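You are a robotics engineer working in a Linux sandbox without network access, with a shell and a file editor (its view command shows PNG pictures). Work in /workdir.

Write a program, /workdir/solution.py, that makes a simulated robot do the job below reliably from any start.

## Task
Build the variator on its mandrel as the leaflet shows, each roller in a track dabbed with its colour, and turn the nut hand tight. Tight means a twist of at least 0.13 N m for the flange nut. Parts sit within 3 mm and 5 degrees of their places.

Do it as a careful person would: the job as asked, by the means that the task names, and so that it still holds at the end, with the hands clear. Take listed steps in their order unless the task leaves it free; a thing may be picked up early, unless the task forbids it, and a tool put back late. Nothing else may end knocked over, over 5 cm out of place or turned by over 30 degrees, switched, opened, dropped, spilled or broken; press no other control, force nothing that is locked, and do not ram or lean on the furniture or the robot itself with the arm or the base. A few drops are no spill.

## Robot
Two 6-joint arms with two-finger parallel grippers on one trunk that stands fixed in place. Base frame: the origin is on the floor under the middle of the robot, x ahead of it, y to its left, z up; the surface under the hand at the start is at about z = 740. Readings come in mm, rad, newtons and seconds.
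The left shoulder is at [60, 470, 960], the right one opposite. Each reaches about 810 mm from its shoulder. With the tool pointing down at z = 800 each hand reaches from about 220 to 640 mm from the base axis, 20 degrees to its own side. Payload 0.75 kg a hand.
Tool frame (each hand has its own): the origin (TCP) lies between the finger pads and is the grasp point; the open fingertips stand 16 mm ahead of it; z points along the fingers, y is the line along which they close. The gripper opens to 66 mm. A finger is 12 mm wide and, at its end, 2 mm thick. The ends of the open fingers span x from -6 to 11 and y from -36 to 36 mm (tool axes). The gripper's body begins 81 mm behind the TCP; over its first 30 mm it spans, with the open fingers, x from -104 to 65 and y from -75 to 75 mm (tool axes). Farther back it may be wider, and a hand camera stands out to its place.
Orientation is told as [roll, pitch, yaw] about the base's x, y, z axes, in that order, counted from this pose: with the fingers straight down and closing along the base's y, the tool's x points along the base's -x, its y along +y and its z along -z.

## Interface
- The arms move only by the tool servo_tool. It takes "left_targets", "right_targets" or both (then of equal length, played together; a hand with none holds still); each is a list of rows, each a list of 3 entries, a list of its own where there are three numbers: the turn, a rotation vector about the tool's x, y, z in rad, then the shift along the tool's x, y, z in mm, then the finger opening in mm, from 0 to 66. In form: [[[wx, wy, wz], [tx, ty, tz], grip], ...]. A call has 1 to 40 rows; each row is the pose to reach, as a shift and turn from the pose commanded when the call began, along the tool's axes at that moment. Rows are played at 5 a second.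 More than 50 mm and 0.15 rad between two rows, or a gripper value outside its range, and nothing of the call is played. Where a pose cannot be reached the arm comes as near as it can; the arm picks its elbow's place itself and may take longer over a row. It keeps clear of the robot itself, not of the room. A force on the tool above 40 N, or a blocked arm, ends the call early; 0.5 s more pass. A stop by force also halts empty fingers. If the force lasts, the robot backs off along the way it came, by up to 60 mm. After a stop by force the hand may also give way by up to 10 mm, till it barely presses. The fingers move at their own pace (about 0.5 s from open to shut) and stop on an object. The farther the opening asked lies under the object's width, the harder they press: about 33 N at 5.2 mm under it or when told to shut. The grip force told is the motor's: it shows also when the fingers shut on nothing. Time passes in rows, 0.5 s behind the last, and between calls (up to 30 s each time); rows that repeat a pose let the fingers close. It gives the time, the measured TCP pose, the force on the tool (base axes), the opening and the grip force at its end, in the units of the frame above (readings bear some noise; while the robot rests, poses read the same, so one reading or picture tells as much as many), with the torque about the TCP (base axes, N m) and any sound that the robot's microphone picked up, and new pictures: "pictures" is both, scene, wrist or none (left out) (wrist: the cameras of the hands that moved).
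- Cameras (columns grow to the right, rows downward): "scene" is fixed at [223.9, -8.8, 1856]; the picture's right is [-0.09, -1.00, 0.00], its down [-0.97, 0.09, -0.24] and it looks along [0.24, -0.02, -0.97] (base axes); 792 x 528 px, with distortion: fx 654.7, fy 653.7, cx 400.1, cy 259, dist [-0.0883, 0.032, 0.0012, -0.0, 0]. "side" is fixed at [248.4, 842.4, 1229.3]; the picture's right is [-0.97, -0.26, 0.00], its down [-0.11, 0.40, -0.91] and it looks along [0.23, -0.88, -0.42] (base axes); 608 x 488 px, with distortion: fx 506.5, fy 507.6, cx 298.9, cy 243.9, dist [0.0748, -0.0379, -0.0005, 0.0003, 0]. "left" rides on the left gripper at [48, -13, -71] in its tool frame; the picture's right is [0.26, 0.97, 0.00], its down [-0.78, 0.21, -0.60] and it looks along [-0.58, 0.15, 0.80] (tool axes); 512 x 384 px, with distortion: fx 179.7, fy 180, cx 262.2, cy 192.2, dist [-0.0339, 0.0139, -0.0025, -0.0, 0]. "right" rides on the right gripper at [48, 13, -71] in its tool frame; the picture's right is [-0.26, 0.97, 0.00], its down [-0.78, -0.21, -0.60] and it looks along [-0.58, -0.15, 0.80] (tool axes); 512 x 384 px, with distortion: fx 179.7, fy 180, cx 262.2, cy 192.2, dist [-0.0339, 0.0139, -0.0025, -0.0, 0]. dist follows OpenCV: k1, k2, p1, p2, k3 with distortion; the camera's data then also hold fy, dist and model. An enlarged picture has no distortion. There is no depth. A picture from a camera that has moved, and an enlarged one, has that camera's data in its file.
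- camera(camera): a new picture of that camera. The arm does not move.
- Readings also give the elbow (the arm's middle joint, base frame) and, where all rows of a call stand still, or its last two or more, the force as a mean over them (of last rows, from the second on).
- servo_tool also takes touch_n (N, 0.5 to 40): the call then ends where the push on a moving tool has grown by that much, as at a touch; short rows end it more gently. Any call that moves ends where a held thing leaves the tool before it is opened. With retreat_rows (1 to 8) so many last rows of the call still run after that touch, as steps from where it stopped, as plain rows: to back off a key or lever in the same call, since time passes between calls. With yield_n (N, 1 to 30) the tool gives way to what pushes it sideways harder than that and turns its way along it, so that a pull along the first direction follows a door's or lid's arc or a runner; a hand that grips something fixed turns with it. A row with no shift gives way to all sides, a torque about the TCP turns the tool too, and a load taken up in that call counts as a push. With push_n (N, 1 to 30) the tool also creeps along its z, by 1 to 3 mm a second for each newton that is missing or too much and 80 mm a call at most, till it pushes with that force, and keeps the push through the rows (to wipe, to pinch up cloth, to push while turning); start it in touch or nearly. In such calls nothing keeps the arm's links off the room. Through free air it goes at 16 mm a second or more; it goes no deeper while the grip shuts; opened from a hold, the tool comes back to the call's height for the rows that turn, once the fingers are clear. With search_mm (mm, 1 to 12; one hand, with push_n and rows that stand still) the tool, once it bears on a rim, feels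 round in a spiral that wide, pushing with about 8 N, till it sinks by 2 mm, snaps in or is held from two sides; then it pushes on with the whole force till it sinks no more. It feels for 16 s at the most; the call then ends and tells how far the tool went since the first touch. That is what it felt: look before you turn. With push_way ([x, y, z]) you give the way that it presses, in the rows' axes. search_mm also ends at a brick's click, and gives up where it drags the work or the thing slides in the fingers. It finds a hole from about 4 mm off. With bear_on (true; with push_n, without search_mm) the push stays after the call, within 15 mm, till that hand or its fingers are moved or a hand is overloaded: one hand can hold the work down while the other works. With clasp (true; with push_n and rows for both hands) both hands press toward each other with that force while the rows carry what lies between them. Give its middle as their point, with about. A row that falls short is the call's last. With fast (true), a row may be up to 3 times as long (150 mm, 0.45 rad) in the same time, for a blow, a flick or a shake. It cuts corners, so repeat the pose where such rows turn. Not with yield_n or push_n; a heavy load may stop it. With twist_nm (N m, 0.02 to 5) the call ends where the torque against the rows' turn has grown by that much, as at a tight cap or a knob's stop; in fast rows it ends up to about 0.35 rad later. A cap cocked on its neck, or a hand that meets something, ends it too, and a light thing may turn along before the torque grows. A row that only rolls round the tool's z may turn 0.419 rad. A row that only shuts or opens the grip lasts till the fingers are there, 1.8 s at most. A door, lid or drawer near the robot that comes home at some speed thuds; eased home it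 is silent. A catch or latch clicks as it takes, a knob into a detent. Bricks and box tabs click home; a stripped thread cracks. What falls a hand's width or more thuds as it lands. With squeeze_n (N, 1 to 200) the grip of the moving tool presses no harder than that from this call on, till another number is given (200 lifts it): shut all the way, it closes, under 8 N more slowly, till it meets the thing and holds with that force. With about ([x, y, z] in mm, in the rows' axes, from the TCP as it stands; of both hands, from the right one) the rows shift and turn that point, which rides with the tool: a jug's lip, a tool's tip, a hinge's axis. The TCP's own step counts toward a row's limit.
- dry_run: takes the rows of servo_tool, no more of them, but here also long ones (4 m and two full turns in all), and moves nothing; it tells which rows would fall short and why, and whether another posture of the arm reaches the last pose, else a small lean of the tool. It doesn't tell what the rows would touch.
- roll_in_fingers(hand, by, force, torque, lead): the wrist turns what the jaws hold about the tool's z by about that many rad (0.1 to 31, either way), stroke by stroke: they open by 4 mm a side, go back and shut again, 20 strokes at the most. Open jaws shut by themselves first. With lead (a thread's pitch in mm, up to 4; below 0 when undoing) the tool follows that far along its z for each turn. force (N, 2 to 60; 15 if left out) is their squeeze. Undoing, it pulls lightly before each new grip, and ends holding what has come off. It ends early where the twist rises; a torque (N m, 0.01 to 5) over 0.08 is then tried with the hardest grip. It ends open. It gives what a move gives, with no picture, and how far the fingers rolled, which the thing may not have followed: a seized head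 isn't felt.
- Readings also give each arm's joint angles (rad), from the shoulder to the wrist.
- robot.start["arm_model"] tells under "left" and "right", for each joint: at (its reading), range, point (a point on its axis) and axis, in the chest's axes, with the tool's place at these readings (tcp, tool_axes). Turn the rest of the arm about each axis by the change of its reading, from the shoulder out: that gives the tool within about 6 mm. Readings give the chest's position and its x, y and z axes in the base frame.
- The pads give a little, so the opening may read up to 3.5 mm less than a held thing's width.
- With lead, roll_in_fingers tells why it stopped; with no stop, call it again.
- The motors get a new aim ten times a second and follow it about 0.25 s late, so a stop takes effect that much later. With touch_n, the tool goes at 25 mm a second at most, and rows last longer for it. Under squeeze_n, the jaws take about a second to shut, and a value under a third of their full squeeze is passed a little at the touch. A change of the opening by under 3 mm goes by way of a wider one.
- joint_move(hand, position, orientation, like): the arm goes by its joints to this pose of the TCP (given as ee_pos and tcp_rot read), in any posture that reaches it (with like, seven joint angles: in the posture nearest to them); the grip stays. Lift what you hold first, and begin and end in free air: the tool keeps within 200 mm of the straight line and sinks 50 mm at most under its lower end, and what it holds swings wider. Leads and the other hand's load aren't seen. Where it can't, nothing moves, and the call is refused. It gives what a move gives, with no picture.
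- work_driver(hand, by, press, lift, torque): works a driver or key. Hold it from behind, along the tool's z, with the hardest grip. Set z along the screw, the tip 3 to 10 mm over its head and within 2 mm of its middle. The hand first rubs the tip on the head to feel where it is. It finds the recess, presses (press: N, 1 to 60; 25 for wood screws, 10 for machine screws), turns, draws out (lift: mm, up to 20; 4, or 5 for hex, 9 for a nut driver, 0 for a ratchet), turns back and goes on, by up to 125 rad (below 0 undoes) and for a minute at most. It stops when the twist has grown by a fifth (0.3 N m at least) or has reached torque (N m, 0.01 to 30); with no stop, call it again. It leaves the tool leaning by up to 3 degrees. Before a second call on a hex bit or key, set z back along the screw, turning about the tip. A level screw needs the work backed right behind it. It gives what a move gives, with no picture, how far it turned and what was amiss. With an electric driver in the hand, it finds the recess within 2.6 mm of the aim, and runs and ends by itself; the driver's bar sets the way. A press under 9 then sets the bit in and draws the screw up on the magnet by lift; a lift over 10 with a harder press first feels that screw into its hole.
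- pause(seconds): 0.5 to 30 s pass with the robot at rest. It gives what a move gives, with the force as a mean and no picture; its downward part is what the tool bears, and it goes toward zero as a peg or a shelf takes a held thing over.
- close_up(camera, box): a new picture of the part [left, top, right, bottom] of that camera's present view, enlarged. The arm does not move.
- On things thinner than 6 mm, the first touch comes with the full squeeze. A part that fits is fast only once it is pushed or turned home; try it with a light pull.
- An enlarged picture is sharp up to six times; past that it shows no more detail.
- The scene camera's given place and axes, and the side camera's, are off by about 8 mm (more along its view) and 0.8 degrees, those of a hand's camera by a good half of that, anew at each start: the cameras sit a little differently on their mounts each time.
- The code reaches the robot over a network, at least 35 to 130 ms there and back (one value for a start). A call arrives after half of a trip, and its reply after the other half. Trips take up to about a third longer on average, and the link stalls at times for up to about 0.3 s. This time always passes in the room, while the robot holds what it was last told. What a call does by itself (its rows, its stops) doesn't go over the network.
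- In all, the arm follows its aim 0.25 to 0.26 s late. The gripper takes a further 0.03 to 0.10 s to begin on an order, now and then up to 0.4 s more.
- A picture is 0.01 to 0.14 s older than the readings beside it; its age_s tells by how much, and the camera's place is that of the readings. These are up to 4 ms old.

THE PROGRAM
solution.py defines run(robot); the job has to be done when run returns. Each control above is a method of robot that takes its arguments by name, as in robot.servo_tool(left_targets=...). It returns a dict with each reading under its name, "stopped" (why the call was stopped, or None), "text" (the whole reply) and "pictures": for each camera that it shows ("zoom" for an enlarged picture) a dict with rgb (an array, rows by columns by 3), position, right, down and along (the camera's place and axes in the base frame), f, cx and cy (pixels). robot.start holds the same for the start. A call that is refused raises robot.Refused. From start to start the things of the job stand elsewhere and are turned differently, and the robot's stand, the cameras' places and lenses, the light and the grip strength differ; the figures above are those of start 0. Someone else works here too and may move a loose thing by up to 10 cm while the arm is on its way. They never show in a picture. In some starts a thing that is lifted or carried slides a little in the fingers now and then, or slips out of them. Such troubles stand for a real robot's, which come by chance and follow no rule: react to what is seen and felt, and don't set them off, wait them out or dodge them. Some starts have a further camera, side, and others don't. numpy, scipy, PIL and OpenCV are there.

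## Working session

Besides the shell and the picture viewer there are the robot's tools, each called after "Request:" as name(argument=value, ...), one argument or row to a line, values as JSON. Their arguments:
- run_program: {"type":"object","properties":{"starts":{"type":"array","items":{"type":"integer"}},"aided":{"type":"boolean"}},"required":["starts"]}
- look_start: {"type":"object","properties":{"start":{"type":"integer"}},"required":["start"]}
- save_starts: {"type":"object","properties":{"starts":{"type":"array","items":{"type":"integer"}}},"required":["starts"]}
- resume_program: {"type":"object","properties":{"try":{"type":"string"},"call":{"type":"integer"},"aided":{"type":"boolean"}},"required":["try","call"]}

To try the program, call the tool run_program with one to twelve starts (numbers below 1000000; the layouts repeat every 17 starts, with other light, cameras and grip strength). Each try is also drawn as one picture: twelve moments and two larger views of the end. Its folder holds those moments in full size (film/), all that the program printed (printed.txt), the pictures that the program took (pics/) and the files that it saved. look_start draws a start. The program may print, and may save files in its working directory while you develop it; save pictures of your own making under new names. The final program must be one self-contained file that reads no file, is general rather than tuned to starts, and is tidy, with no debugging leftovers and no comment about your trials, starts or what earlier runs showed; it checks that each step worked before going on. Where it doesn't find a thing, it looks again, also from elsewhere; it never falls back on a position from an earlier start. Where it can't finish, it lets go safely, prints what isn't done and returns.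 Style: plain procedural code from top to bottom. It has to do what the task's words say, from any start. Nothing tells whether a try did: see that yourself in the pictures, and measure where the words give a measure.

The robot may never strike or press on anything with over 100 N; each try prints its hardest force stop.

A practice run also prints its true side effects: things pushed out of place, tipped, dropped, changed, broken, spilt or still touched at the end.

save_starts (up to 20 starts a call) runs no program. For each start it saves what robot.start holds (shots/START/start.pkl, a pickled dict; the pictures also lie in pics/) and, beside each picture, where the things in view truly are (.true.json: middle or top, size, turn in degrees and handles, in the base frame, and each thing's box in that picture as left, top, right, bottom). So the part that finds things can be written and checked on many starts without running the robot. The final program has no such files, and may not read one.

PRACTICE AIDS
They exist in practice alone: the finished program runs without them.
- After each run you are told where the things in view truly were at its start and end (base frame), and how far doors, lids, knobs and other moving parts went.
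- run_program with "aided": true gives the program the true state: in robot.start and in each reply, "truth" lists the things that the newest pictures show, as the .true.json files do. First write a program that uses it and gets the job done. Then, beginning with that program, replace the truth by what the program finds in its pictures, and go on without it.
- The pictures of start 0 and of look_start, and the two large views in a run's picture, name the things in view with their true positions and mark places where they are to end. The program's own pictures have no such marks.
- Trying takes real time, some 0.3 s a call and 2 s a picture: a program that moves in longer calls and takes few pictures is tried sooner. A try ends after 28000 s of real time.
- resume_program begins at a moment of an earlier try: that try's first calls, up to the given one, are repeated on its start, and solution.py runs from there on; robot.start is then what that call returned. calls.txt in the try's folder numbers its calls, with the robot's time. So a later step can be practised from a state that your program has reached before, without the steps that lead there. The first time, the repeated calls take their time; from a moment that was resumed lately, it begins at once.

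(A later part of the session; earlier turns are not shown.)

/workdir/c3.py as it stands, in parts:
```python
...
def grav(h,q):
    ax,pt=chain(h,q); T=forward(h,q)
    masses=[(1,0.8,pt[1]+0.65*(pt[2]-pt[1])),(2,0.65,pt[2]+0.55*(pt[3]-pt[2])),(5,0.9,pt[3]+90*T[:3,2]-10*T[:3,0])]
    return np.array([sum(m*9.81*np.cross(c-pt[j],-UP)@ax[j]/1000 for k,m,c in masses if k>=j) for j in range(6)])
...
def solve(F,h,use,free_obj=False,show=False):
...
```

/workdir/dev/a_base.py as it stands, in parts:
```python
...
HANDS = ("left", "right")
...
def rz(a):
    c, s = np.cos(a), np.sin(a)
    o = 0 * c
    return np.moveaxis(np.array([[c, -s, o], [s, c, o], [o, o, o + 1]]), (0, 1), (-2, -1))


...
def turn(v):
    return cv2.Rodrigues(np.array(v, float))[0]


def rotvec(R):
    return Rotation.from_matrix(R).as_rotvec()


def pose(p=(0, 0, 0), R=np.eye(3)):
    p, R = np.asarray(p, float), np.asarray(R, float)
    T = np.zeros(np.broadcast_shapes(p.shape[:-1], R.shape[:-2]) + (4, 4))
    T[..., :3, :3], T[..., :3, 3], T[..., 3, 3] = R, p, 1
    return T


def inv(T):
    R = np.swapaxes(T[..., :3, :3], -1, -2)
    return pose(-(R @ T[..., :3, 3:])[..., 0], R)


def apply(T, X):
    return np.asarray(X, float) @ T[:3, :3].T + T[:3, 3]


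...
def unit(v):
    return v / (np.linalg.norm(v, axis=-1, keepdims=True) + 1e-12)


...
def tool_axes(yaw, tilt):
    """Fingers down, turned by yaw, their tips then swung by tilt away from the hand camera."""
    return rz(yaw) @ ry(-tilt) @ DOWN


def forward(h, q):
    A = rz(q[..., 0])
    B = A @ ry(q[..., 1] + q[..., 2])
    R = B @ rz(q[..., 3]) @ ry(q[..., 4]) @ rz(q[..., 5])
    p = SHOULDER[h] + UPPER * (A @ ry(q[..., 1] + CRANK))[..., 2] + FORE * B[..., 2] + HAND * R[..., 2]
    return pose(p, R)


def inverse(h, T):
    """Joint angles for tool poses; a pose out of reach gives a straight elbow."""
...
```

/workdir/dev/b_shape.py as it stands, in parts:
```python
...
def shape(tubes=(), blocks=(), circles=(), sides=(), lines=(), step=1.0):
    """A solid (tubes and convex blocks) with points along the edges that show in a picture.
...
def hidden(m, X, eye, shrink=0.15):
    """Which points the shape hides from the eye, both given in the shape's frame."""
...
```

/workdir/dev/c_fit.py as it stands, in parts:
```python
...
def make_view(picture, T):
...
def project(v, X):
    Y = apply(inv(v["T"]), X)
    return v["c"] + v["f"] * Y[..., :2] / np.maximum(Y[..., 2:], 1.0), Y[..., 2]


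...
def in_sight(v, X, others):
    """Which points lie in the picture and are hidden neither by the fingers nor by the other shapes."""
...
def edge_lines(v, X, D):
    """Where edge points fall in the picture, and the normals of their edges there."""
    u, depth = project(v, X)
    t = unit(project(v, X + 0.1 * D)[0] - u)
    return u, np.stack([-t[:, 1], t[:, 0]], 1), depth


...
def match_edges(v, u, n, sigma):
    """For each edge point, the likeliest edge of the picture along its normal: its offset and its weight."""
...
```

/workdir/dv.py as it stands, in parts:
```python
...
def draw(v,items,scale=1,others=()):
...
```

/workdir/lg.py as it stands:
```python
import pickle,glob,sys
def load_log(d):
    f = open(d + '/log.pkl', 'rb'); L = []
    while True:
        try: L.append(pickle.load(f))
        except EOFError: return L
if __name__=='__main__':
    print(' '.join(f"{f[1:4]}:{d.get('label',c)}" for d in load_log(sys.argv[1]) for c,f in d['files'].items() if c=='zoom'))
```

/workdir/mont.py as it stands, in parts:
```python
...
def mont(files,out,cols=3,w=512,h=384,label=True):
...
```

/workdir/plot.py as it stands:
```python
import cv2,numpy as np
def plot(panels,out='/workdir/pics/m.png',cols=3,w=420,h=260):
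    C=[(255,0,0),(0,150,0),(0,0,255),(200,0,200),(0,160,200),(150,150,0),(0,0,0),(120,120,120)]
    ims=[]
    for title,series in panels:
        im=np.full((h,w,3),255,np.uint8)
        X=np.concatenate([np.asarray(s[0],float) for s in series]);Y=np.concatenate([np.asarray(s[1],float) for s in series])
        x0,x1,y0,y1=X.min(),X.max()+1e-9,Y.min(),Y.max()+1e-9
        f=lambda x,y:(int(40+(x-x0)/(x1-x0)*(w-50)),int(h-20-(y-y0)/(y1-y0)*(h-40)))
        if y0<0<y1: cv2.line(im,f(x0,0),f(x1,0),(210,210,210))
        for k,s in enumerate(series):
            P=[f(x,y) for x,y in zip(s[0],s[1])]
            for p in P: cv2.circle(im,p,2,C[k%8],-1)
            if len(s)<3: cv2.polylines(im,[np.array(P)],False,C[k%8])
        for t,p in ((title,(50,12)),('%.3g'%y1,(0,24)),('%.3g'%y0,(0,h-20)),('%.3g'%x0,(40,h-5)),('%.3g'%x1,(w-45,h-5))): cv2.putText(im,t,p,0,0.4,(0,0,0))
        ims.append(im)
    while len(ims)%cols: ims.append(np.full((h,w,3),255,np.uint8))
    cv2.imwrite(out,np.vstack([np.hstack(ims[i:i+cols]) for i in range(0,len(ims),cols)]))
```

```bash
cd /workdir
cat mont.py show_truth.py; ls shots/3 shots/3/pics; python3 show_truth.py 3 | head -40; python3 mont.py 2 790 shots/3/pics/000_scene.png shots/9/pics/000_scene.png shots/14/pics/000_scene.png shots/1/pics/000_scene.png
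```

```text
import sys,cv2,numpy as np
def mont(files,out,cols=3,w=512,h=384,label=True):
    ims=[]
    for f in files:
        a=cv2.imread(f) if isinstance(f,str) else f
        s=min(w/a.shape[1],h/a.shape[0]); a=cv2.resize(a,None,fx=s,fy=s,interpolation=cv2.INTER_AREA if s<1 else cv2.INTER_CUBIC)
        b=np.zeros((h,w,3),np.uint8); b[:min(h,a.shape[0]),:min(w,a.shape[1])]=a[:h,:w]
        if label and isinstance(f,str): cv2.putText(b,f.split('/')[-1][:-4],(3,14),0,0.45,(255,0,255),1)
        ims.append(b)
    while len(ims)%cols: ims.append(np.zeros((h,w,3),np.uint8))
    cv2.imwrite(out,np.vstack([np.hstack(ims[i:i+cols]) for i in range(0,len(ims),cols)]))
if __name__=='__main__':
    cols=int(sys.argv[1]); w=int(sys.argv[2]); mont(sys.argv[3:],'/workdir/pics/m.png',cols,w,w*3//4)
import json,glob,pickle,sys
for s in map(int,sys.argv[1:]):
    T={}
    for f in glob.glob(f'shots/{s}/pics/*.true.json'):
        for t in json.load(open(f))['things']:
            T[(t['name'],tuple(t['centre']))]=t
    print('==',s, [f.split('_')[-1] for f in glob.glob(f'shots/{s}/pics/*.png')])
    for k in sorted(T):
        t=T[k]; print('  ',t['name'],t['centre'],t['size'],t['yaw'],t['tilt'],t['foot_top_z'],{a:b for a,b in t.items() if a not in('name','centre','size','yaw','tilt','foot_top_z','box')} or '')
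shots/3:
pics
start.pkl

shots/3/pics:
000_left.json
000_left.png
000_left.true.json
000_right.json
000_right.png
000_right.true.json
000_scene.json
000_scene.png
000_scene.true.json
000_side.json
000_side.png
000_side.true.json
== 3 ['scene.png', 'left.png', 'right.png', 'side.png']
   blue roller [383.0, -74.0, 758.0] [18.0, 18.0, 14.0] 4.0 90 [748.0, 768.0] 
   blue roller [387.0, -122.0, 758.0] [18.0, 18.0, 14.0] 4.0 90 [748.0, 768.0] 
   blue roller [390.0, -170.0, 758.0] [18.0, 18.0, 14.0] 4.0 90 [748.0, 768.0] 
   copper shim [370.0, 460.0, 758.0] [33.0, 33.0, 2.0] -98.0 0 [757.0, 759.0] 
   nylon slider [267.0, -74.0, 747.0] [13.0, 18.0, 15.0] 152.0 0 [740.0, 755.0] 
   nylon slider [442.0, -38.0, 756.0] [13.0, 18.0, 15.0] 13.0 0 [749.0, 764.0] 
   nylon slider [459.0, 13.0, 747.0] [13.0, 18.0, 15.0] 78.0 0 [740.0, 755.0] 
   pulley boss [422.0, 319.0, 772.0] [24.0, 24.0, 46.0] -45.0 0 [749.0, 795.0] 
   ramp plate [612.0, -226.0, 755.0] [100.0, 100.0, 18.0] 89.0 7 [739.0, 771.0] 
   red restrictor ring [351.0, 321.0, 759.0] [33.0, 33.0, 4.0] -98.0 0 [757.0, 761.0] 
   sliding pulley face [526.0, 409.0, 771.0] [118.0, 118.0, 45.0] 167.0 0 [749.0, 794.0] 
   starter gear [499.0, -204.0, 758.0] [41.0, 41.0, 7.0] -86.0 0 [755.0, 762.0] 
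   variator mandrel [376.0, 126.0, 809.0] [150.0, 130.0, 138.0] -177.0 0 [740.0, 877.0] 
   yellow roller [339.0, -77.0, 758.0] [18.0, 18.0, 14.0] 4.0 90 [748.0, 768.0] 
   yellow roller [342.0, -125.0, 758.0] [18.0, 18.0, 14.0] 4.0 90 [748.0, 768.0] 
   yellow roller [345.0, -173.0, 758.0] [18.0, 18.0, 14.0] 4.0 90 [748.0, 768.0] 
```

View /workdir/pics/m.png

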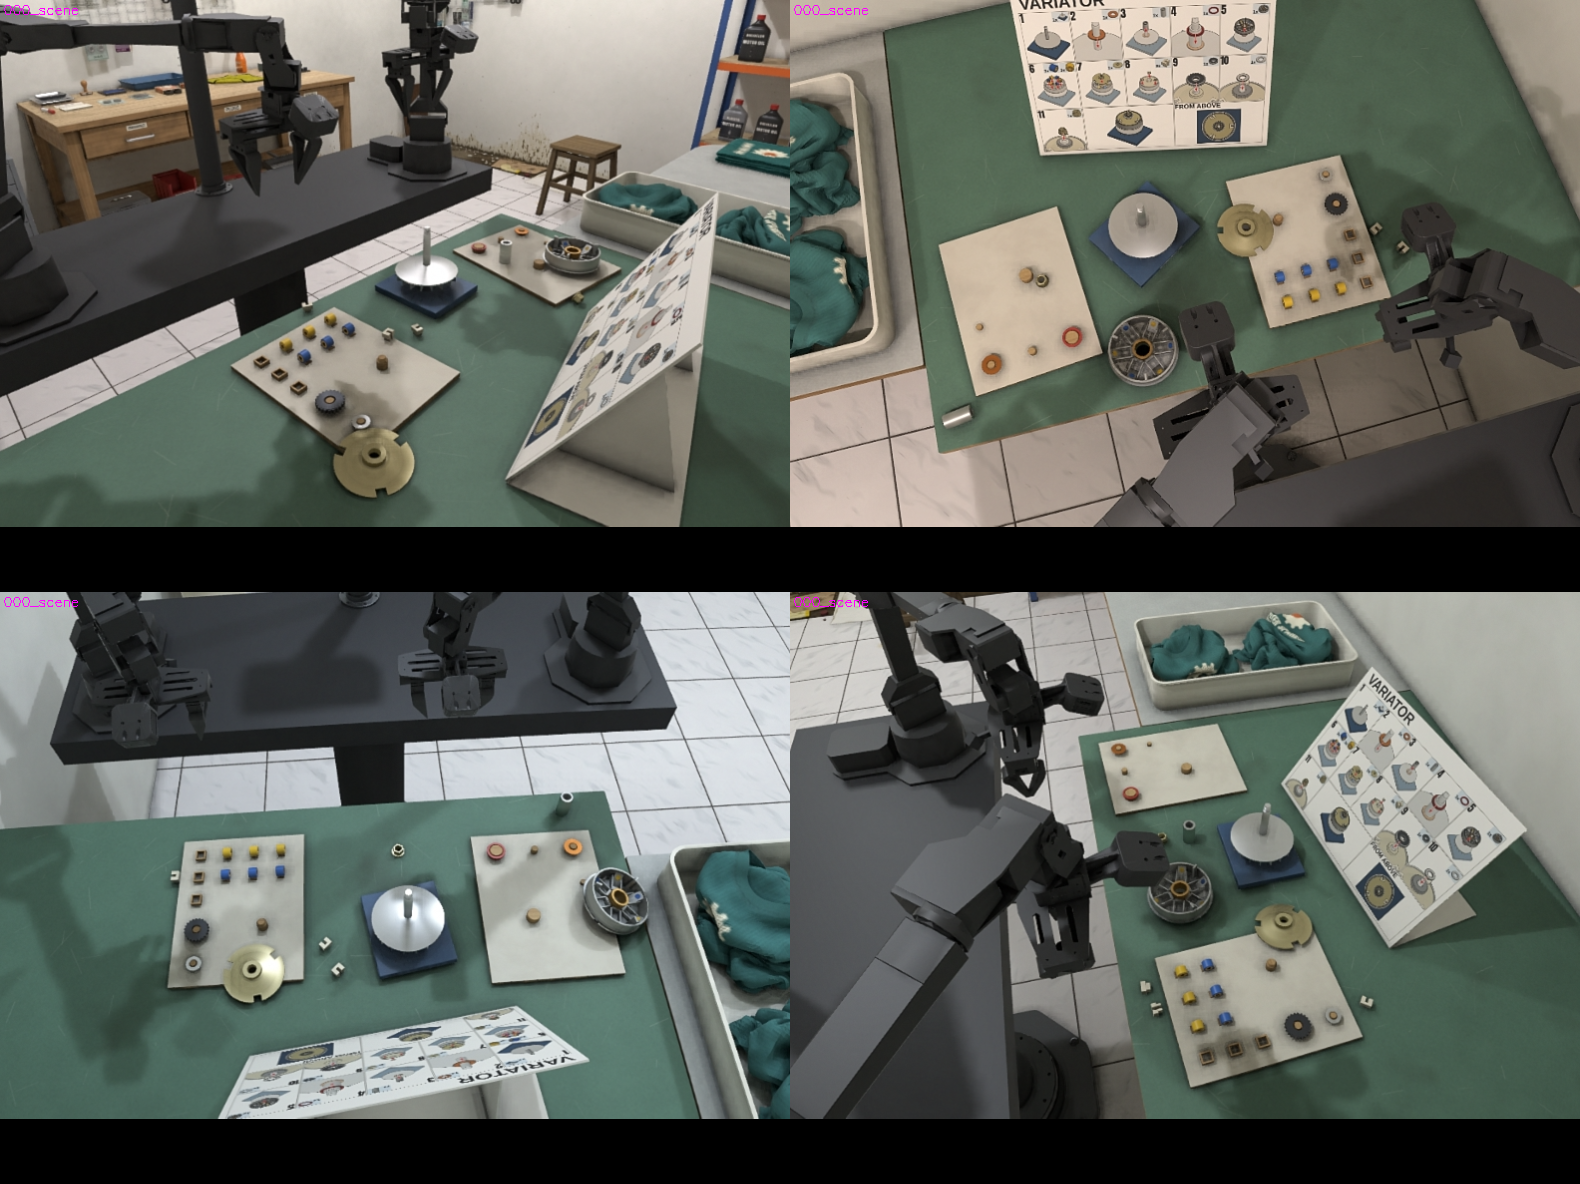

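```bash
cd /workdir; cat > t1.py <<'E'
import json,glob,numpy as np
from collections import defaultdict
A=defaultdict(list)
for s in range(17):
    T={}
    for f in glob.glob(f'shots/{s}/pics/*.true.json'):
        for t in json.load(open(f))['things']: T[(t['name'],tuple(t['centre']))]=t
    row=[]
    for k in sorted(T):
        t=T[k]; A[t['name']].append(t['centre']+[t['yaw']])
        if any(n in t['name'] for n in ('slider','boss','plate','face','mandrel')): row.append(f"{t['name'].split()[-1][:4]}({t['centre'][0]:.0f},{t['centre'][1]:.0f},{t['centre'][2]-740:.0f}{'' if not t['tilt'] else ' t%d'%t['tilt']})")
    print(s,' '.join(row))
for n,v in A.items(): v=np.array(v); print(n,len(v),v.min(0),v.max(0))
E
python3 t1.py; cat dev/e7.py | head -20; cat m4.py m5.py
```

```text
0 slid(311,-89,7) slid(563,-363,7 t180) slid(600,-388,7) boss(537,346,32) plat(366,-383,14 t6) face(593,228,31) mand(533,18,69)
1 slid(386,-93,6 t90) slid(397,-133,6 t90) slid(727,-201,7) boss(527,197,23) plat(641,-33,18 t10) face(480,68,22) mand(652,136,69)
2 slid(266,-337,7) slid(569,-120,7) slid(583,-271,7) boss(267,125,23) plat(434,-129,24) face(480,325,31) mand(430,78,69)
3 slid(267,-74,7) slid(442,-38,16) slid(459,13,7) boss(422,319,32) plat(612,-226,15 t7) face(526,409,31) mand(376,126,69)
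4 slid(363,-51,7) slid(602,-249,16) slid(695,-230,7) boss(475,-26,23) plat(605,-108,16 t8) face(541,361,32 t1) mand(529,77,69)
5 slid(328,-94,16) slid(410,-121,16) slid(617,-272,7) boss(464,394,32) plat(308,99,9) face(533,223,31) mand(500,47,69)
6 slid(299,-42,7) slid(384,-329,7) slid(420,-67,7) boss(384,454,23) plat(621,-295,14 t6) face(553,301,31) mand(351,91,69)
7 slid(548,-307,16) slid(610,-183,7) slid(649,-277,7) boss(418,454,23) plat(480,-165,24) face(454,187,28 t16) mand(505,27,69)
8 slid(286,-219,7) slid(413,-61,7) slid(476,-349,7) boss(312,464,23) plat(628,-274,14 t6) face(563,218,31) mand(377,86,69)
9 slid(424,81,7) slid(492,-298,7) slid(538,-263,7) boss(397,506,12 t90) plat(593,-36,18) face(429,188,22) mand(632,138,69)
10 slid(513,-13,7) slid(640,-260,7) slid(655,-177,7) boss(488,468,32) plat(480,-125,24) face(567,295,31) mand(382,126,69)
11 slid(342,-99,7) slid(434,-66,6 t90) slid(616,-62,9 t90) boss(340,331,23) plat(691,-292,14 t5) face(615,313,31) mand(466,61,69)
12 slid(286,-6,7) slid(567,-233,16) slid(603,-22,7) boss(520,399,32) plat(341,-389,9) face(525,219,31) mand(330,91,69)
13 slid(411,-277,16) slid(564,-288,16) slid(631,-281,7) boss(413,234,32) plat(488,-201,24) face(550,175,31) mand(358,22,69)
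14 slid(437,-356,7) slid(585,-91,7) slid(631,-72,7) boss(341,357,23) plat(627,-208,18) face(550,402,30 t18) mand(566,46,69)
15 slid(288,-85,7) slid(332,-151,16) slid(414,11,7) boss(308,34,23) plat(389,-338,9) face(514,310,31) mand(463,112,69)
16 slid(366,-135,7) slid(413,-63,7) slid(567,-184,16) boss(393,352,23) plat(616,-336,14 t6) face(564,267,31) mand(529,-37,69)
blue roller 51 [ 330. -333.  758. -180.] [497. -68. 758. 180.]
copper shim 17 [ 266.  278.  758. -101.] [467. 480. 758. -85.]
nylon slider 51 [ 266. -388.  746. -177.] [727.  81. 756. 161.]
pulley boss 17 [ 267.  -26.  752. -172.] [537. 506. 772. 172.]
ramp plate 17 [ 308. -389.  749. -164.] [691.  99. 764. 161.]
red restrictor ring 17 [ 269.  138.  759. -101.] [479. 341. 759. -85.]
sliding pulley face 17 [ 429.   68.  762. -161.] [615. 409. 772. 174.]
starter gear 17 [ 445. -366.  758.  -98.] [ 603. -204.  758.  -85.]
variator mandrel 17 [ 330.  -37.  809. -177.] [652. 138. 809. 110.]
yellow roller 51 [ 285. -337.  758. -180.] [452. -68. 758. 180.]
def both(dq, rows, tag):
    kw = {}
    for h in HANDS:
        a = ARM[h]; D = inv(forward(h, a['aim'])) @ forward(h, a['aim'] + np.outer(rows, dq))
        kw[h + '_targets'] = [[rotvec(x[:3, :3]).tolist(), x[:3, 3].tolist(), 66] for x in D]
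        a['aim'] = a['aim'] + rows[-1] * dq
    take_in(W['robot'].servo_tool(**kw))
    W['robot'].note('s', kind=tag, q=[ARM[h]['q'] for h in HANDS], aim=[ARM[h]['aim'] for h in HANDS])
def run(robot):
    W['robot'] = robot = Logged(robot)
    take_in(robot.start)
    for h in HANDS: wake(h)
    u = np.array([1.2, 1.0, 1.5, 2, -2.5, 2]) * 1e-3
    for tag, s, rows in (('.25', .25, [1]), ('.5', .5, [1]), ('1', 1, [1]), ('2', 2, [1]), ('4', 4, [1]), ('4in8', 4, np.arange(1, 9) / 8), ('back', 0.5, [-30, -30, -15, -5, 1]), ('roll', 0, [1])):
        for h in HANDS: follow(h, [inverse(h, pose([440, 250 if h == 'left' else -250, 980], tool_axes(0, 0.3)))], learn=False)
        both(u * 30, [0.5, 1], 'pre')
        for i in range(22): both(u * s if s else u * 0.25 + [0, 0, 0, 0, 0, 0.03], np.array(rows, float), tag)
from meas import *
def plate(p):
    a=np.arcsin(p['nw']/50); x=50*np.cos(a); lines=[]; bl=[]
    for k in range(3):
        for z in (p['zr'],p['z0']): lines+=outline(np.array([(x,p['nw'],z),(p['rn'],p['nw'],z),(p['rn'],-p['nw'],z),(x,-p['nw'],z)])@rz(k*third).T,False)
        t=np.linspace(a,third-a,10)
        for t0,t1 in zip(t,t[1:]):
            q=np.array([(38*np.cos(t0),p['nw'] if t0==a else 38*np.sin(t0)),(50*np.cos(t0),50*np.sin(t0)),(50*np.cos(t1),50*np.sin(t1)),(38*np.cos(t1),38*np.sin(t1))])
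            if t1==t[-1]: q[3]=(rz(third)@[38,-p['nw'],0])[:2]
            bl.append(np.array([(*u,z) for z in (p['z0'],p['zr']) for u in q])@rz(k*third).T)
    return shape(tubes=[(p['rb'],p['rh'],p['zc'],18),(15,p['rn'],0,2),(15,22,2,7)],blocks=bl,circles=[(50,z,0,0,k*third+a,(k+1)*third-a) for k in range(3) for z in (p['zr'],p['z0'])]+[(p['rh'],18),(p['rh'],p['zc']),(p['rb'],18)],sides=[(p['rh'],p['zc'],18)],lines=lines,step=1.5)
plate.p=dict(nw=6.63,rn=38.8,zr=2.15,z0=0,rh=14.85,rb=7.9,zc=11)
o=multi(plate,A,[14,20,56,58],(488,-201),755,[-98])+multi(plate,B,[8,46,48],(691,-292),745,[-115],R0=turn([0,0,0]),belief=(10,6,6,10))
m=adjust(plate,o,sigmas=(3,2,2,1.5,1.2,1,1)); ims=[draw(v,[(m,T)]) for v,T in (o[1],o[3],o[6])]
def tube(R,rb,h):
    def f(p): return shape(tubes=[(p['rb'],p['R'],0,p['h'])],circles=[(p['R'],p['h']),(p['R'],0),(p['rb'],p['h'])],sides=[(p['R'],0,p['h'])],step=0.7)
    f.p=dict(R=R,rb=rb,h=h); return f
for name,f,obs in (('boss',tube(12,7.7,46),[(A,[16,22,40,42],(413,234),749),(B,[34,36],(340,331),740)]),('ring',tube(16.5,12.4,4),[(A,[44,46],(353,193),757),(B,[38,40],(415,254),757)]),
   ('shim',tube(16.5,7.9,2),[(A,[48,50],(381,330),757),(B,[42,44],(432,393),757)]),('washer',tube(12,6.4,2.5),[(A,[64,66,15,21],(527,-310),757),(B,[54],(600,-256),757)])):
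    print(name); o=sum([multi(f,r,ns,c,z,[0]) for r,ns,c,z in obs],[])
    m=adjust(f,o,fixed=('R',),sigmas=(3,2,2,1.5,1.2,1,1),belief=spread(10,10,1,1)); ims+=[draw(v,[(m,T)]) for v,T in (o[1],o[-1])]
mont(ims,'pics/m.png',4,500,375)
from meas import *
ims=[]
def gear(p):
    lines=[]; N=p_n
    for k in range(N):
        for z in (p['zt'],p['zb']): lines+=outline(np.array([(p['rr'],-p['wr'],z),(p['R'],-p['wt'],z),(p['R'],p['wt'],z),(p['rr'],p['wr'],z)])@rz(k*2*np.pi/N).T,False)
    return shape(tubes=[(p['rb'],p['rr'],0,p['h'])],blocks=[block(17,p['R']-.3,-p['wt'],p['wt'],p['zb'],p['zt'],k*2*np.pi/N) for k in range(N)],circles=[(p['rc'],p['h']),(p['rb'],p['h'])],lines=lines,step=0.7)
gear.p=dict(R=20.5,rr=18.4,rc=18,wr=1.7,wt=0.7,zt=6.5,zb=0.5,h=7,rb=8)
def nut(p):
    a=p['af']; e=a/np.sqrt(3); H=[(2*e*np.cos(t),2*e*np.sin(t)) for t in np.arange(6)*np.pi/3+np.pi/6]
    lines=outline([(*u,p['h']) for u in H])+outline([(*u,p['f']) for u in H])+[((*u,p['f']),(*u,p['h'])) for u in H]
    return shape(tubes=[(p['rb'],p['R'],0,p['f'])],blocks=[block(p['rb'],a,-e,e,p['f'],p['h'],k*np.pi/3) for k in range(6)],circles=[(p['R'],0),(p['R'],p['f']),(p['rb'],p['h'])],lines=lines,step=0.7)
nut.p=dict(af=8.5,h=12,f=2,R=11.5,rb=6)
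def slider(p):
    lines=[];bl=[]
    for x0,x1,w,z0,z1 in ((p['x0'],p['x1'],p['W'],p['zc'],p['h']),(p['u0'],p['u1'],p['w'],0,p['zc'])):
        U=[(x0,-w),(x1,-w),(x1,-p['s']),(p['xs'],-p['s']),(p['xs'],p['s']),(x1,p['s']),(x1,w),(x0,w)]
        lines+=outline([(*u,z0) for u in U])+outline([(*u,z1) for u in U])*int(z1==p['h'])+[((*u,z0),(*u,z1)) for u in U]
        bl+=[block(x0,p['xs'],-w,w,z0,z1),block(x0,x1,p['s'],w,z0,z1),block(x0,x1,-w,-p['s'],z0,z1)]
    return shape(blocks=bl,lines=lines,step=0.7)
slider.p=dict(x0=-6.5,x1=6.5,W=9,zc=7,h=15,u0=-4.5,u1=6.5,w=6,s=2.3,xs=-1)
def roller(p):
    return shape(tubes=[(p['rb'],p['R'],-p['h'],p['h'])],circles=[(r,s*z) for s in(-1,1) for r,z in ((p['R'],p['hc']),(p['rb'],p['h']),(p['rc'],p['h']))],sides=[(p['R'],-p['hc'],p['hc'])],step=0.7)
roller.p=dict(R=9,h=7,hc=6.5,rb=3,rc=6.2)
def mandrel(p):
    b=block(-75,75,-65,65,0,p['hb'])
    return shape(tubes=[(0,p['R'],p['z0'],p['z1']),(0,40,p['z1'],p['z1']+3),(0,22,p['z1'],p['z1']+6),(0,p['rs'],50,p['zs']),(0,5,120,p['zt']),(0,48,p['hb']+12,p['z0'])],blocks=[b],
      circles=[(p['R'],p['z1']),(p['R'],p['z0']),(p['rs'],p['zc']),(p['rs'],p['zs']),(p['rt'],p['zt'])],sides=[(p['rs'],p['zc'],p['zs']),(p['rth'],p['zs']+2,p['zt']-1)],lines=b[BLOCK_EDGES],step=1.5)
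mandrel.p=dict(hb=12.5,R=59,z0=45.6,z1=47.9,zc=57,zs=122.4,zt=137.5,rs=7,rt=5.0,rth=5.9)
if __name__=='__main__':
  for p_n in (24,26):
    print('gear',p_n); o=multi(gear,A,[60,62,21],(475,-310),755,np.arange(5)*72/p_n)+multi(gear,B,[50,52],(548,-256),755,np.arange(5)*72/p_n)
    g=dict(gear.p); m=adjust(gear,o,fixed=('R',),sigmas=(3,2,2,1.5,1.2,1,1),belief=spread(10,10,1,1)); gear.p=g; ims+=[draw(v,[(m,T)]) for v,T in (o[1],)]
  print('nut'); o=multi(nut,A,[52,54,19],(522,326),749,range(0,60,10))
  m=adjust(nut,o,fixed=('af',),sigmas=(4,3,3,2,2,1.5,1.2,1,1),belief=spread(10,10,1,10)); ims+=[draw(v,[(m,T)]) for v,T in o[:2]]
  o=setup(mandrel,A,[12,18,24,26,28],(358,22),740,[1])+setup(mandrel,B,[6,12,18,20],(466,61),740,[-17])
  m=adjust(mandrel,o); ims+=[draw(v,[(m,T)]) for v,T in (o[1],o[3],o[4],o[6])]
  mont(ims,'pics/m.png',4,500,375)
```

```bash
cd /workdir; cat > s1.py <<'E'
from dv import *
from plot import *
MOUNT={h:pose([47.6,-12.7*s,-71.1],np.array([[0.2562*s,0.9666,0],[-0.7756,0.2057*s,-0.5968],[-0.5769,0.1525*s,0.8024]]).T) for h,s in (('left',1),('right',-1))}
bl=[np.array([(x*(5.5+0.3*d)+1.5,s*(33+y),16-d) for d,ys in ((0,(0,2)),(70,(6.6,34))) for x,y in ((-1,ys[0]),(1,ys[0]),(1,ys[1]),(-1,ys[1]))]) for s in (-1,1)]
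FS=shape(blocks=bl)
gx,gy=np.meshgrid(np.arange(240,771,15.),np.arange(-440,561,15.),indexing='ij'); P=np.stack([gx.ravel(),gy.ravel(),752+0*gx.ravel()],1)
need=~((P[:,0]>690)&(P[:,1]>150))
def cover(h,p):
    T=pose([p[0],p[1],p[2]],tool_axes(np.radians(p[3]),np.radians(p[4]))); q=inverse(h,T)
    if q[2]<0.7 or not 0.4<q[4]<2.0 or abs(q[5])>2.6 or p[0]>520 or not 960<=p[2]<=1000 or abs(p[4]-10)>20 or abs(p[3])>70: return None
    C=T@MOUNT[h]; Y=apply(inv(C),P); u=np.array([262,192])+180*Y[:,:2]/Y[:,2:]
    d=unit(P-C[:3,3]); ok=(Y[:,2]>0)&(u[:,0]>100)&(u[:,0]<424)&(u[:,1]>8)&(u[:,1]<255)
    ok&=~hidden(FS,apply(inv(T),P),MOUNT[h][:3,3],-4)
    return ok*np.clip((-d[:,2]-0.62)/0.15,0,1)
rng=np.random.default_rng(0)
S=[('left',[300,400,980,0,0]),('left',[300,170,980,0,0]),('left',[470,400,980,0,10]),('left',[470,170,980,0,10]),('right',[300,-330,980,0,0]),('right',[300,-80,980,0,0]),('right',[480,-330,980,0,10]),('right',[480,-100,980,0,20])]
C=[cover(*s) for s in S]
def val(C): t=sum(C)[need]; return (np.minimum(t,1)*3+np.minimum(t,2)).mean()
best=val(C)
for it in range(5000):
    k=rng.integers(len(S)); p=np.array(S[k][1])+rng.integers(-2,3,5)*[10,10,10,10,5]; c=cover(S[k][0],p)
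    if c is None: continue
    D=C[:k]+[c]+C[k+1:]; v=val(D)
    if v>best: best,C=v,D; S[k]=(S[k][0],p.tolist())
print(best,S)
t=sum(C).reshape(gx.shape)
print('\n'.join(''.join(str(int(x+0.3)) for x in r[::-1]) for r in t[::-2]))
E
python3 s1.py
```

```text
4.724505245355296 [('left', [350, 380, 1000, 0, -5]), ('left', [380, 190, 1000, -20, -10]), ('left', [480, 420, 1000, 10, -10]), ('left', [510, 160, 1000, -40, 5]), ('right', [360, -290, 1000, 10, -10]), ('right', [340, -100, 1000, 0, -10]), ('right', [520, -350, 1000, 20, -10]), ('right', [520, -110, 1000, 50, 15])]
0000000000011100000000000000000000000000000001111111111111111111111
0001111111111100011110000001111111111111111111111112222111111111111
1111111111112111111111000111111111111111111111112222222111111111111
1111111111112111111111111111221111222221111111111122222111111111110
1111111111112111122222222222222222233322221122111112222111111111110
1111111111123211112222222222222223223331112212222222233222222221111
1111222222222222223222222222222333333222222222233333223222222222221
2222222222222222222333333222222233321222222222233333222222222222221
1222222222222333322333333222223333322122222222223222223322222222211
1122223333332222323333333222333332222233222223222333333222222222111
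1112223333333333112223333222333322222223333112222233322222222222111
1112233333333333222222222222332222222223322221222223222222222222111
2222233333333333333332222222232222222212221111122222222222222222222
2222233333333333322222222222222234322221222222223333333333333321111
2222223333333222222222222222222222222222322222222222222222222221111
2222222332222222222222222221222222222222122222222222222222222222111
2222211222222222222222222221222222222221122222222222222222222222111
1111111122222222222211111111222222222211112222222222222222222221111
```

```bash
cd /workdir; python3 lg.py runs/010_start13 | cut -c1-200; R=runs/010_start13; python3 mont.py 3 600 $R/v005_left.png $R/v006_zoom.png $R/v010_zoom.png $R/v012_zoom.png $R/v014_zoom.png $R/v016_zoom.png
```

```text
006:fingers left 008:fingers left 010:fingers left 012:fingers left 014:fingers left 016:fingers left 018:fingers left 020:mandrel left 022:mandrel left again 024:mandrel left again 026:mandrel left 0
```

View /workdir/pics/m.png

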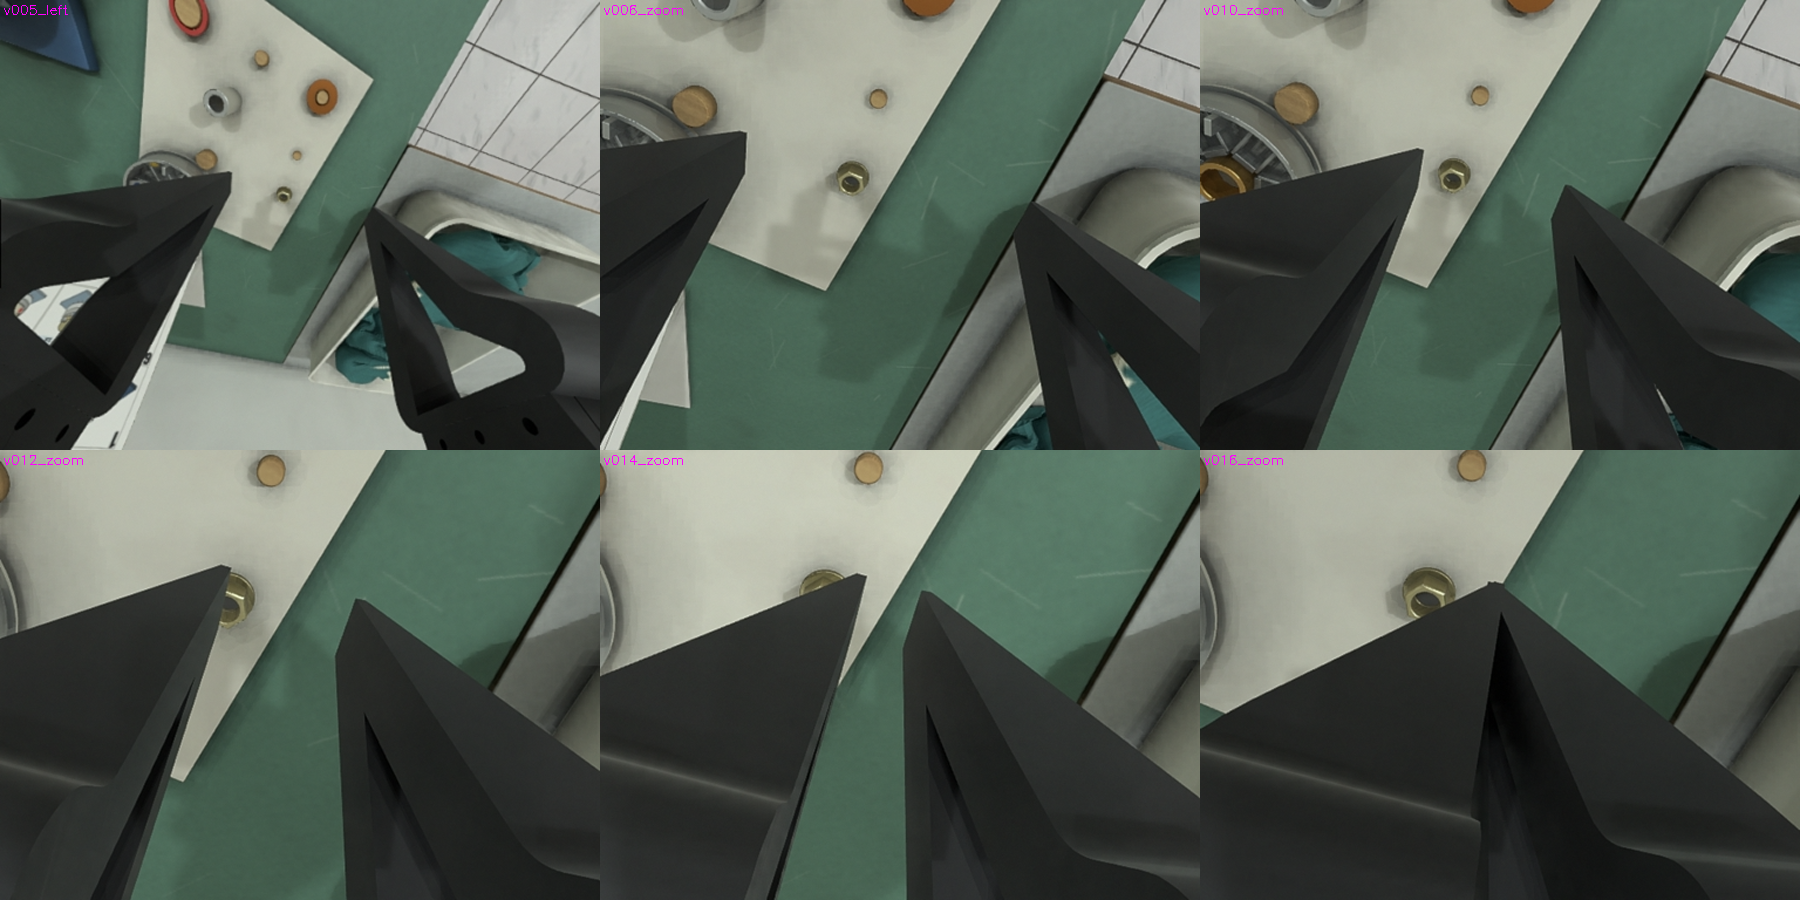

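```bash
cd /workdir; cat > f1.py <<'E'
from c3 import *
D=[]
for r in ('010_start13','010_start11','010_start7','010_start6'):
    A=pickle.load(open('runs/'+r+'/fits.pkl','rb')); L=load_log('runs/'+r)
    for h in HANDS:
        F=[f for f in A if f['h']==h and f['score']>0.66 and 'again' not in f['label']]
        for f in F: f['g']=grav(h,f['q'])
        P=solve(F,h,['off','mount','base']); M=F[0]['mount']@se(P['mount'])
        V=[(r+'/'+d['files']['zoom'],d['pictures']['zoom'],L[i-1][h+'_width']) for i,d in enumerate(L) if d['tag']=='close_up' and d['label']=='fingers '+h]
        D.append(dict(r=r,h=h,M=M,M0=F[0]['mount'],V=V)); print([v[2] for v in V],F[0]['mount'][:3].round(4).tolist())
pickle.dump(D,open('fing.pkl','wb'))
E
python3 f1.py
cat > f2.py <<'E'
from dv import *
D=pickle.load(open('fing.pkl','rb'))
names='z xp xm yi yo sxp sxm syi syo dx'.split(); p0=np.array([16,7,-4,0,2,.3,.3,.095,.49,0])
def fshape(p,w):
    z,xp,xm,yi,yo,a,b,c,d,dx=p; bl=[]
    for s in (-1,1):
        bl.append(np.array([(x+s*dx,s*(w/2+y),z-t) for t in (0,42) for x,y in ((xm-b*t,yi+c*t),(xp+a*t,yi+c*t),(xp+a*t,yo+d*t),(xm-b*t,yo+d*t))]))
    return bl
E_=BLOCK_EDGES[[0,1,2,3,8,9,10]]; TT=[np.linspace(.1,.9,n) for n in (8,2,8,2,20,20,20)]
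def pts(p,w):
    X=[];Dd=[]
    for b in fshape(p,w):
        for (i,j),t in zip(E_,TT): X.append(b[i]+np.outer(t,b[j]-b[i])); Dd.append(np.tile(unit(b[j]-b[i]),(len(t),1)))
    return np.vstack(X),np.vstack(Dd)
views=[]
for k,d in enumerate(D):
    for f,p,w in d['V'][:5]:
        p=dict(p); p['rgb']=cv2.imread('runs/'+f)[...,::-1]; v=make_view(p,d['M']); v.update(k=k,w=w,raw=p['rgb']); views.append(v)
def se(d): return pose(d[:3],turn(np.array(d[3:])/1000))
def mount(x,k): y=x[10+7*k:17+7*k]; return pose(R=rz(y[6]/1000))@D[k]['M']@se(y[:6])
x=np.r_[p0,np.zeros(7*len(D))]; sig=np.r_[[2,2,2,1,1,.1,.1,.1,.1,1],np.tile([.25,.25,.4,1.5,1.5,1.5,60],len(D))]; x0=x.copy()
for sigma in (14,10,8,6,4,3,2,2,1.5,1.2,1,1):
    H=np.diag(1/sig**2); g=(x0-x)/sig**2; rs=[]
    for v in views:
        v['T']=mount(x,v['k']); X,Dd=pts(x[:10],v['w']); ok=in_sight(v,X,[(shape(blocks=fshape(x[:10],v['w'])),np.eye(4))])
        u,n,_=edge_lines(v,X[ok],Dd[ok]); o,w=match_edges(v,u,n,sigma); rs.append((np.sqrt((w*o*o).sum()/w.sum()),w.mean()))
        J=np.zeros((len(u),len(x)))
        for i in list(range(10))+list(range(10+7*v['k'],17+7*v['k'])):
            y=x.copy(); y[i]+=1e-3; v['T']=mount(y,v['k']); J[:,i]=((project(v,pts(y[:10],v['w'])[0][ok])[0]-u)*n).sum(1)/1e-3
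        w=w/sigma**2/4; H+=J.T*w@J; g+=J.T*w@o
    x+=np.linalg.solve(H,g)
print(dict(zip(names,x[:10].round(3)))); print(x[10:].reshape(-1,7)); print(np.array(rs).T)
for k,d in enumerate(D): e=inv(d['M0'])@mount(x,k); print(e[:3,3],rotvec(e[:3,:3])*1000)
ims=[]
for v in [views[i] for i in (0,2,4,5,8,39)]:
    v['T']=mount(x,v['k']); bl=fshape(x[:10],v['w']); ims.append(draw(v,[(shape(blocks=bl,lines=[e for b in bl for e in b[E_]]),np.eye(4))]))
mont(ims,'pics/m.png',3,512,384)
E
python3 f2.py
```

```text
  off+mount+base                             rms [0.14 0.17 0.21 1.54 1.64 1.4 ] med [0.13 0.19 0.25 1.66 1.51 1.01]
[66.1, 49.8, 32.6, 17.8, 8.1, 0.2, 66.1] [[0.2561, -0.7749, -0.5779, 47.6711], [0.9667, 0.2059, 0.1522, -12.8536], [0.0011, -0.5976, 0.8018, -71.1893]]
  off+mount+base                             rms [0.14 0.19 0.23 3.17 2.33 5.09] med [0.13 0.19 0.3  3.4  2.29 2.23]
[66.1, 49.8, 33.1, 18.0, 7.7, 0.1, 65.8] [[-0.2557, -0.7757, -0.577, 47.8765], [0.9668, -0.2051, -0.1526, 12.7083], [0.0001, -0.5968, 0.8024, -71.4809]]
  off+mount+base                             rms [0.14 0.17 0.21 1.86 2.28 1.57] med [0.16 0.21 0.22 2.34 1.64 0.77]
[66.3, 50.2, 32.9, 18.1, 7.8, 0.0, 66.0] [[0.2563, -0.7759, -0.5764, 48.1456], [0.9666, 0.2062, 0.1522, -12.208], [0.0008, -0.5962, 0.8029, -71.2642]]
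  off+mount+base                             rms [0.16 0.12 0.2  1.03 2.22 3.39] med [0.13 0.12 0.19 1.12 1.01 1.54]
[66.3, 50.0, 33.0, 18.0, 7.9, 0.1, 65.8] [[-0.2561, -0.7765, -0.5757, 48.3002], [0.9666, -0.2055, -0.1529, 12.8517], [0.0005, -0.5957, 0.8032, -71.2403]]
  off+mount+base                             rms [0.19 0.24 0.33 1.79 1.2  1.35] med [0.16 0.19 0.19 1.75 1.48 0.92]
[65.9, 50.2, 33.2, 18.1, 8.1, 0.0, 65.8] [[0.2577, -0.7751, -0.5769, 48.6778], [0.9662, 0.2061, 0.1546, -12.3821], [-0.0009, -0.5973, 0.802, -71.4785]]
  off+mount+base                             rms [0.18 0.16 0.19 2.03 2.4  1.92] med [0.16 0.24 0.22 1.15 1.91 1.42]
[66.0, 49.9, 33.3, 18.1, 7.9, 0.4, 65.6] [[-0.2549, -0.7763, -0.5765, 48.3767], [0.967, -0.2055, -0.1509, 12.7104], [-0.0013, -0.5959, 0.803, -71.3064]]
  off+mount+base                             rms [0.21 0.23 0.15 3.76 1.97 1.81] med [0.25 0.16 0.12 3.43 1.47 1.2 ]
[66.0, 50.1, 33.2, 17.9, 8.0, 0.3, 65.7] [[0.257, -0.7759, -0.5761, 48.2986], [0.9664, 0.2055, 0.1544, -12.2857], [-0.0014, -0.5965, 0.8026, -70.9446]]
  off+mount+base                             rms [0.22 0.27 0.3  2.95 2.61 1.53] med [0.24 0.24 0.37 2.28 1.85 1.55]
[65.9, 50.1, 32.9, 17.9, 8.0, 0.2, 65.4] [[-0.2555, -0.7765, -0.576, 48.4321], [0.9668, -0.205, -0.1525, 12.6953], [0.0003, -0.5959, 0.8031, -71.5087]]
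{'z': np.float64(15.191), 'xp': np.float64(8.743), 'xm': np.float64(-1.26), 'yi': np.float64(-0.088), 'yo': np.float64(1.652), 'sxp': np.float64(0.192), 'sxm': np.float64(0.369), 'syi': np.float64(0.105), 'syo': np.float64(0.456), 'dx': np.float64(0.017)}
[[  0.36  -0.49   0.11   1.17   0.69  -0.29   0.44]
 [ -0.34   0.1   -0.19   0.97  -0.01   0.66  17.99]
 [ -0.34  -0.05  -0.38   0.2   -1.04  -0.11   0.86]
 [ -0.21   0.2   -0.17  -0.63   0.53   0.81  -2.96]
 [ -0.     0.26   0.23   0.44  -1.5   -1.14 -20.03]
 [ -0.18   0.47  -0.06  -0.51  -0.1    0.26   8.46]
 [ -0.35  -0.47   0.3    0.33  -1.45  -0.34 -50.11]
 [  0.06   0.09   0.42  -0.1    0.12  -0.06  10.26]]
[[0.45 0.28 0.56 0.49 0.55 0.33 0.39 0.34 0.53 0.6  0.37 0.38 0.42 0.47 0.57 0.39 0.32 0.29 0.43 0.39 0.46 0.39 0.38 0.49 0.52 0.33 0.39 0.48 0.48 0.39 0.44 0.3  0.35 0.54 0.34 0.37 0.29 0.31 0.35
  0.33]
 [0.72 0.74 0.68 0.79 0.77 0.83 0.8  0.86 0.73 0.69 0.83 0.79 0.74 0.8  0.79 0.84 0.86 0.87 0.82 0.85 0.77 0.78 0.77 0.8  0.8  0.86 0.82 0.76 0.7  0.86 0.78 0.75 0.77 0.74 0.89 0.79 0.79 0.72 0.71
  0.81]]
[ 2.49 -2.9  -1.61] [-0.05  7.39  0.39]
[-3.94  4.67  3.75] [-0.76 -7.31  4.01]
[-0.52  2.76  6.01] [ 2.18 -0.21 -1.81]
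[-0.33  5.5  -0.86] [ 8.82  5.55 -1.82]
[1.   2.07 3.52] [  4.9  -11.29   6.64]
[3.38 1.12 0.63] [-2.03 -1.64  0.03]
[-1.71 -0.22 -1.09] [ 1.43 -0.74  6.87]
[ 0.75 -0.58 -1.99] [ 1.82  5.67 -7.24]
```

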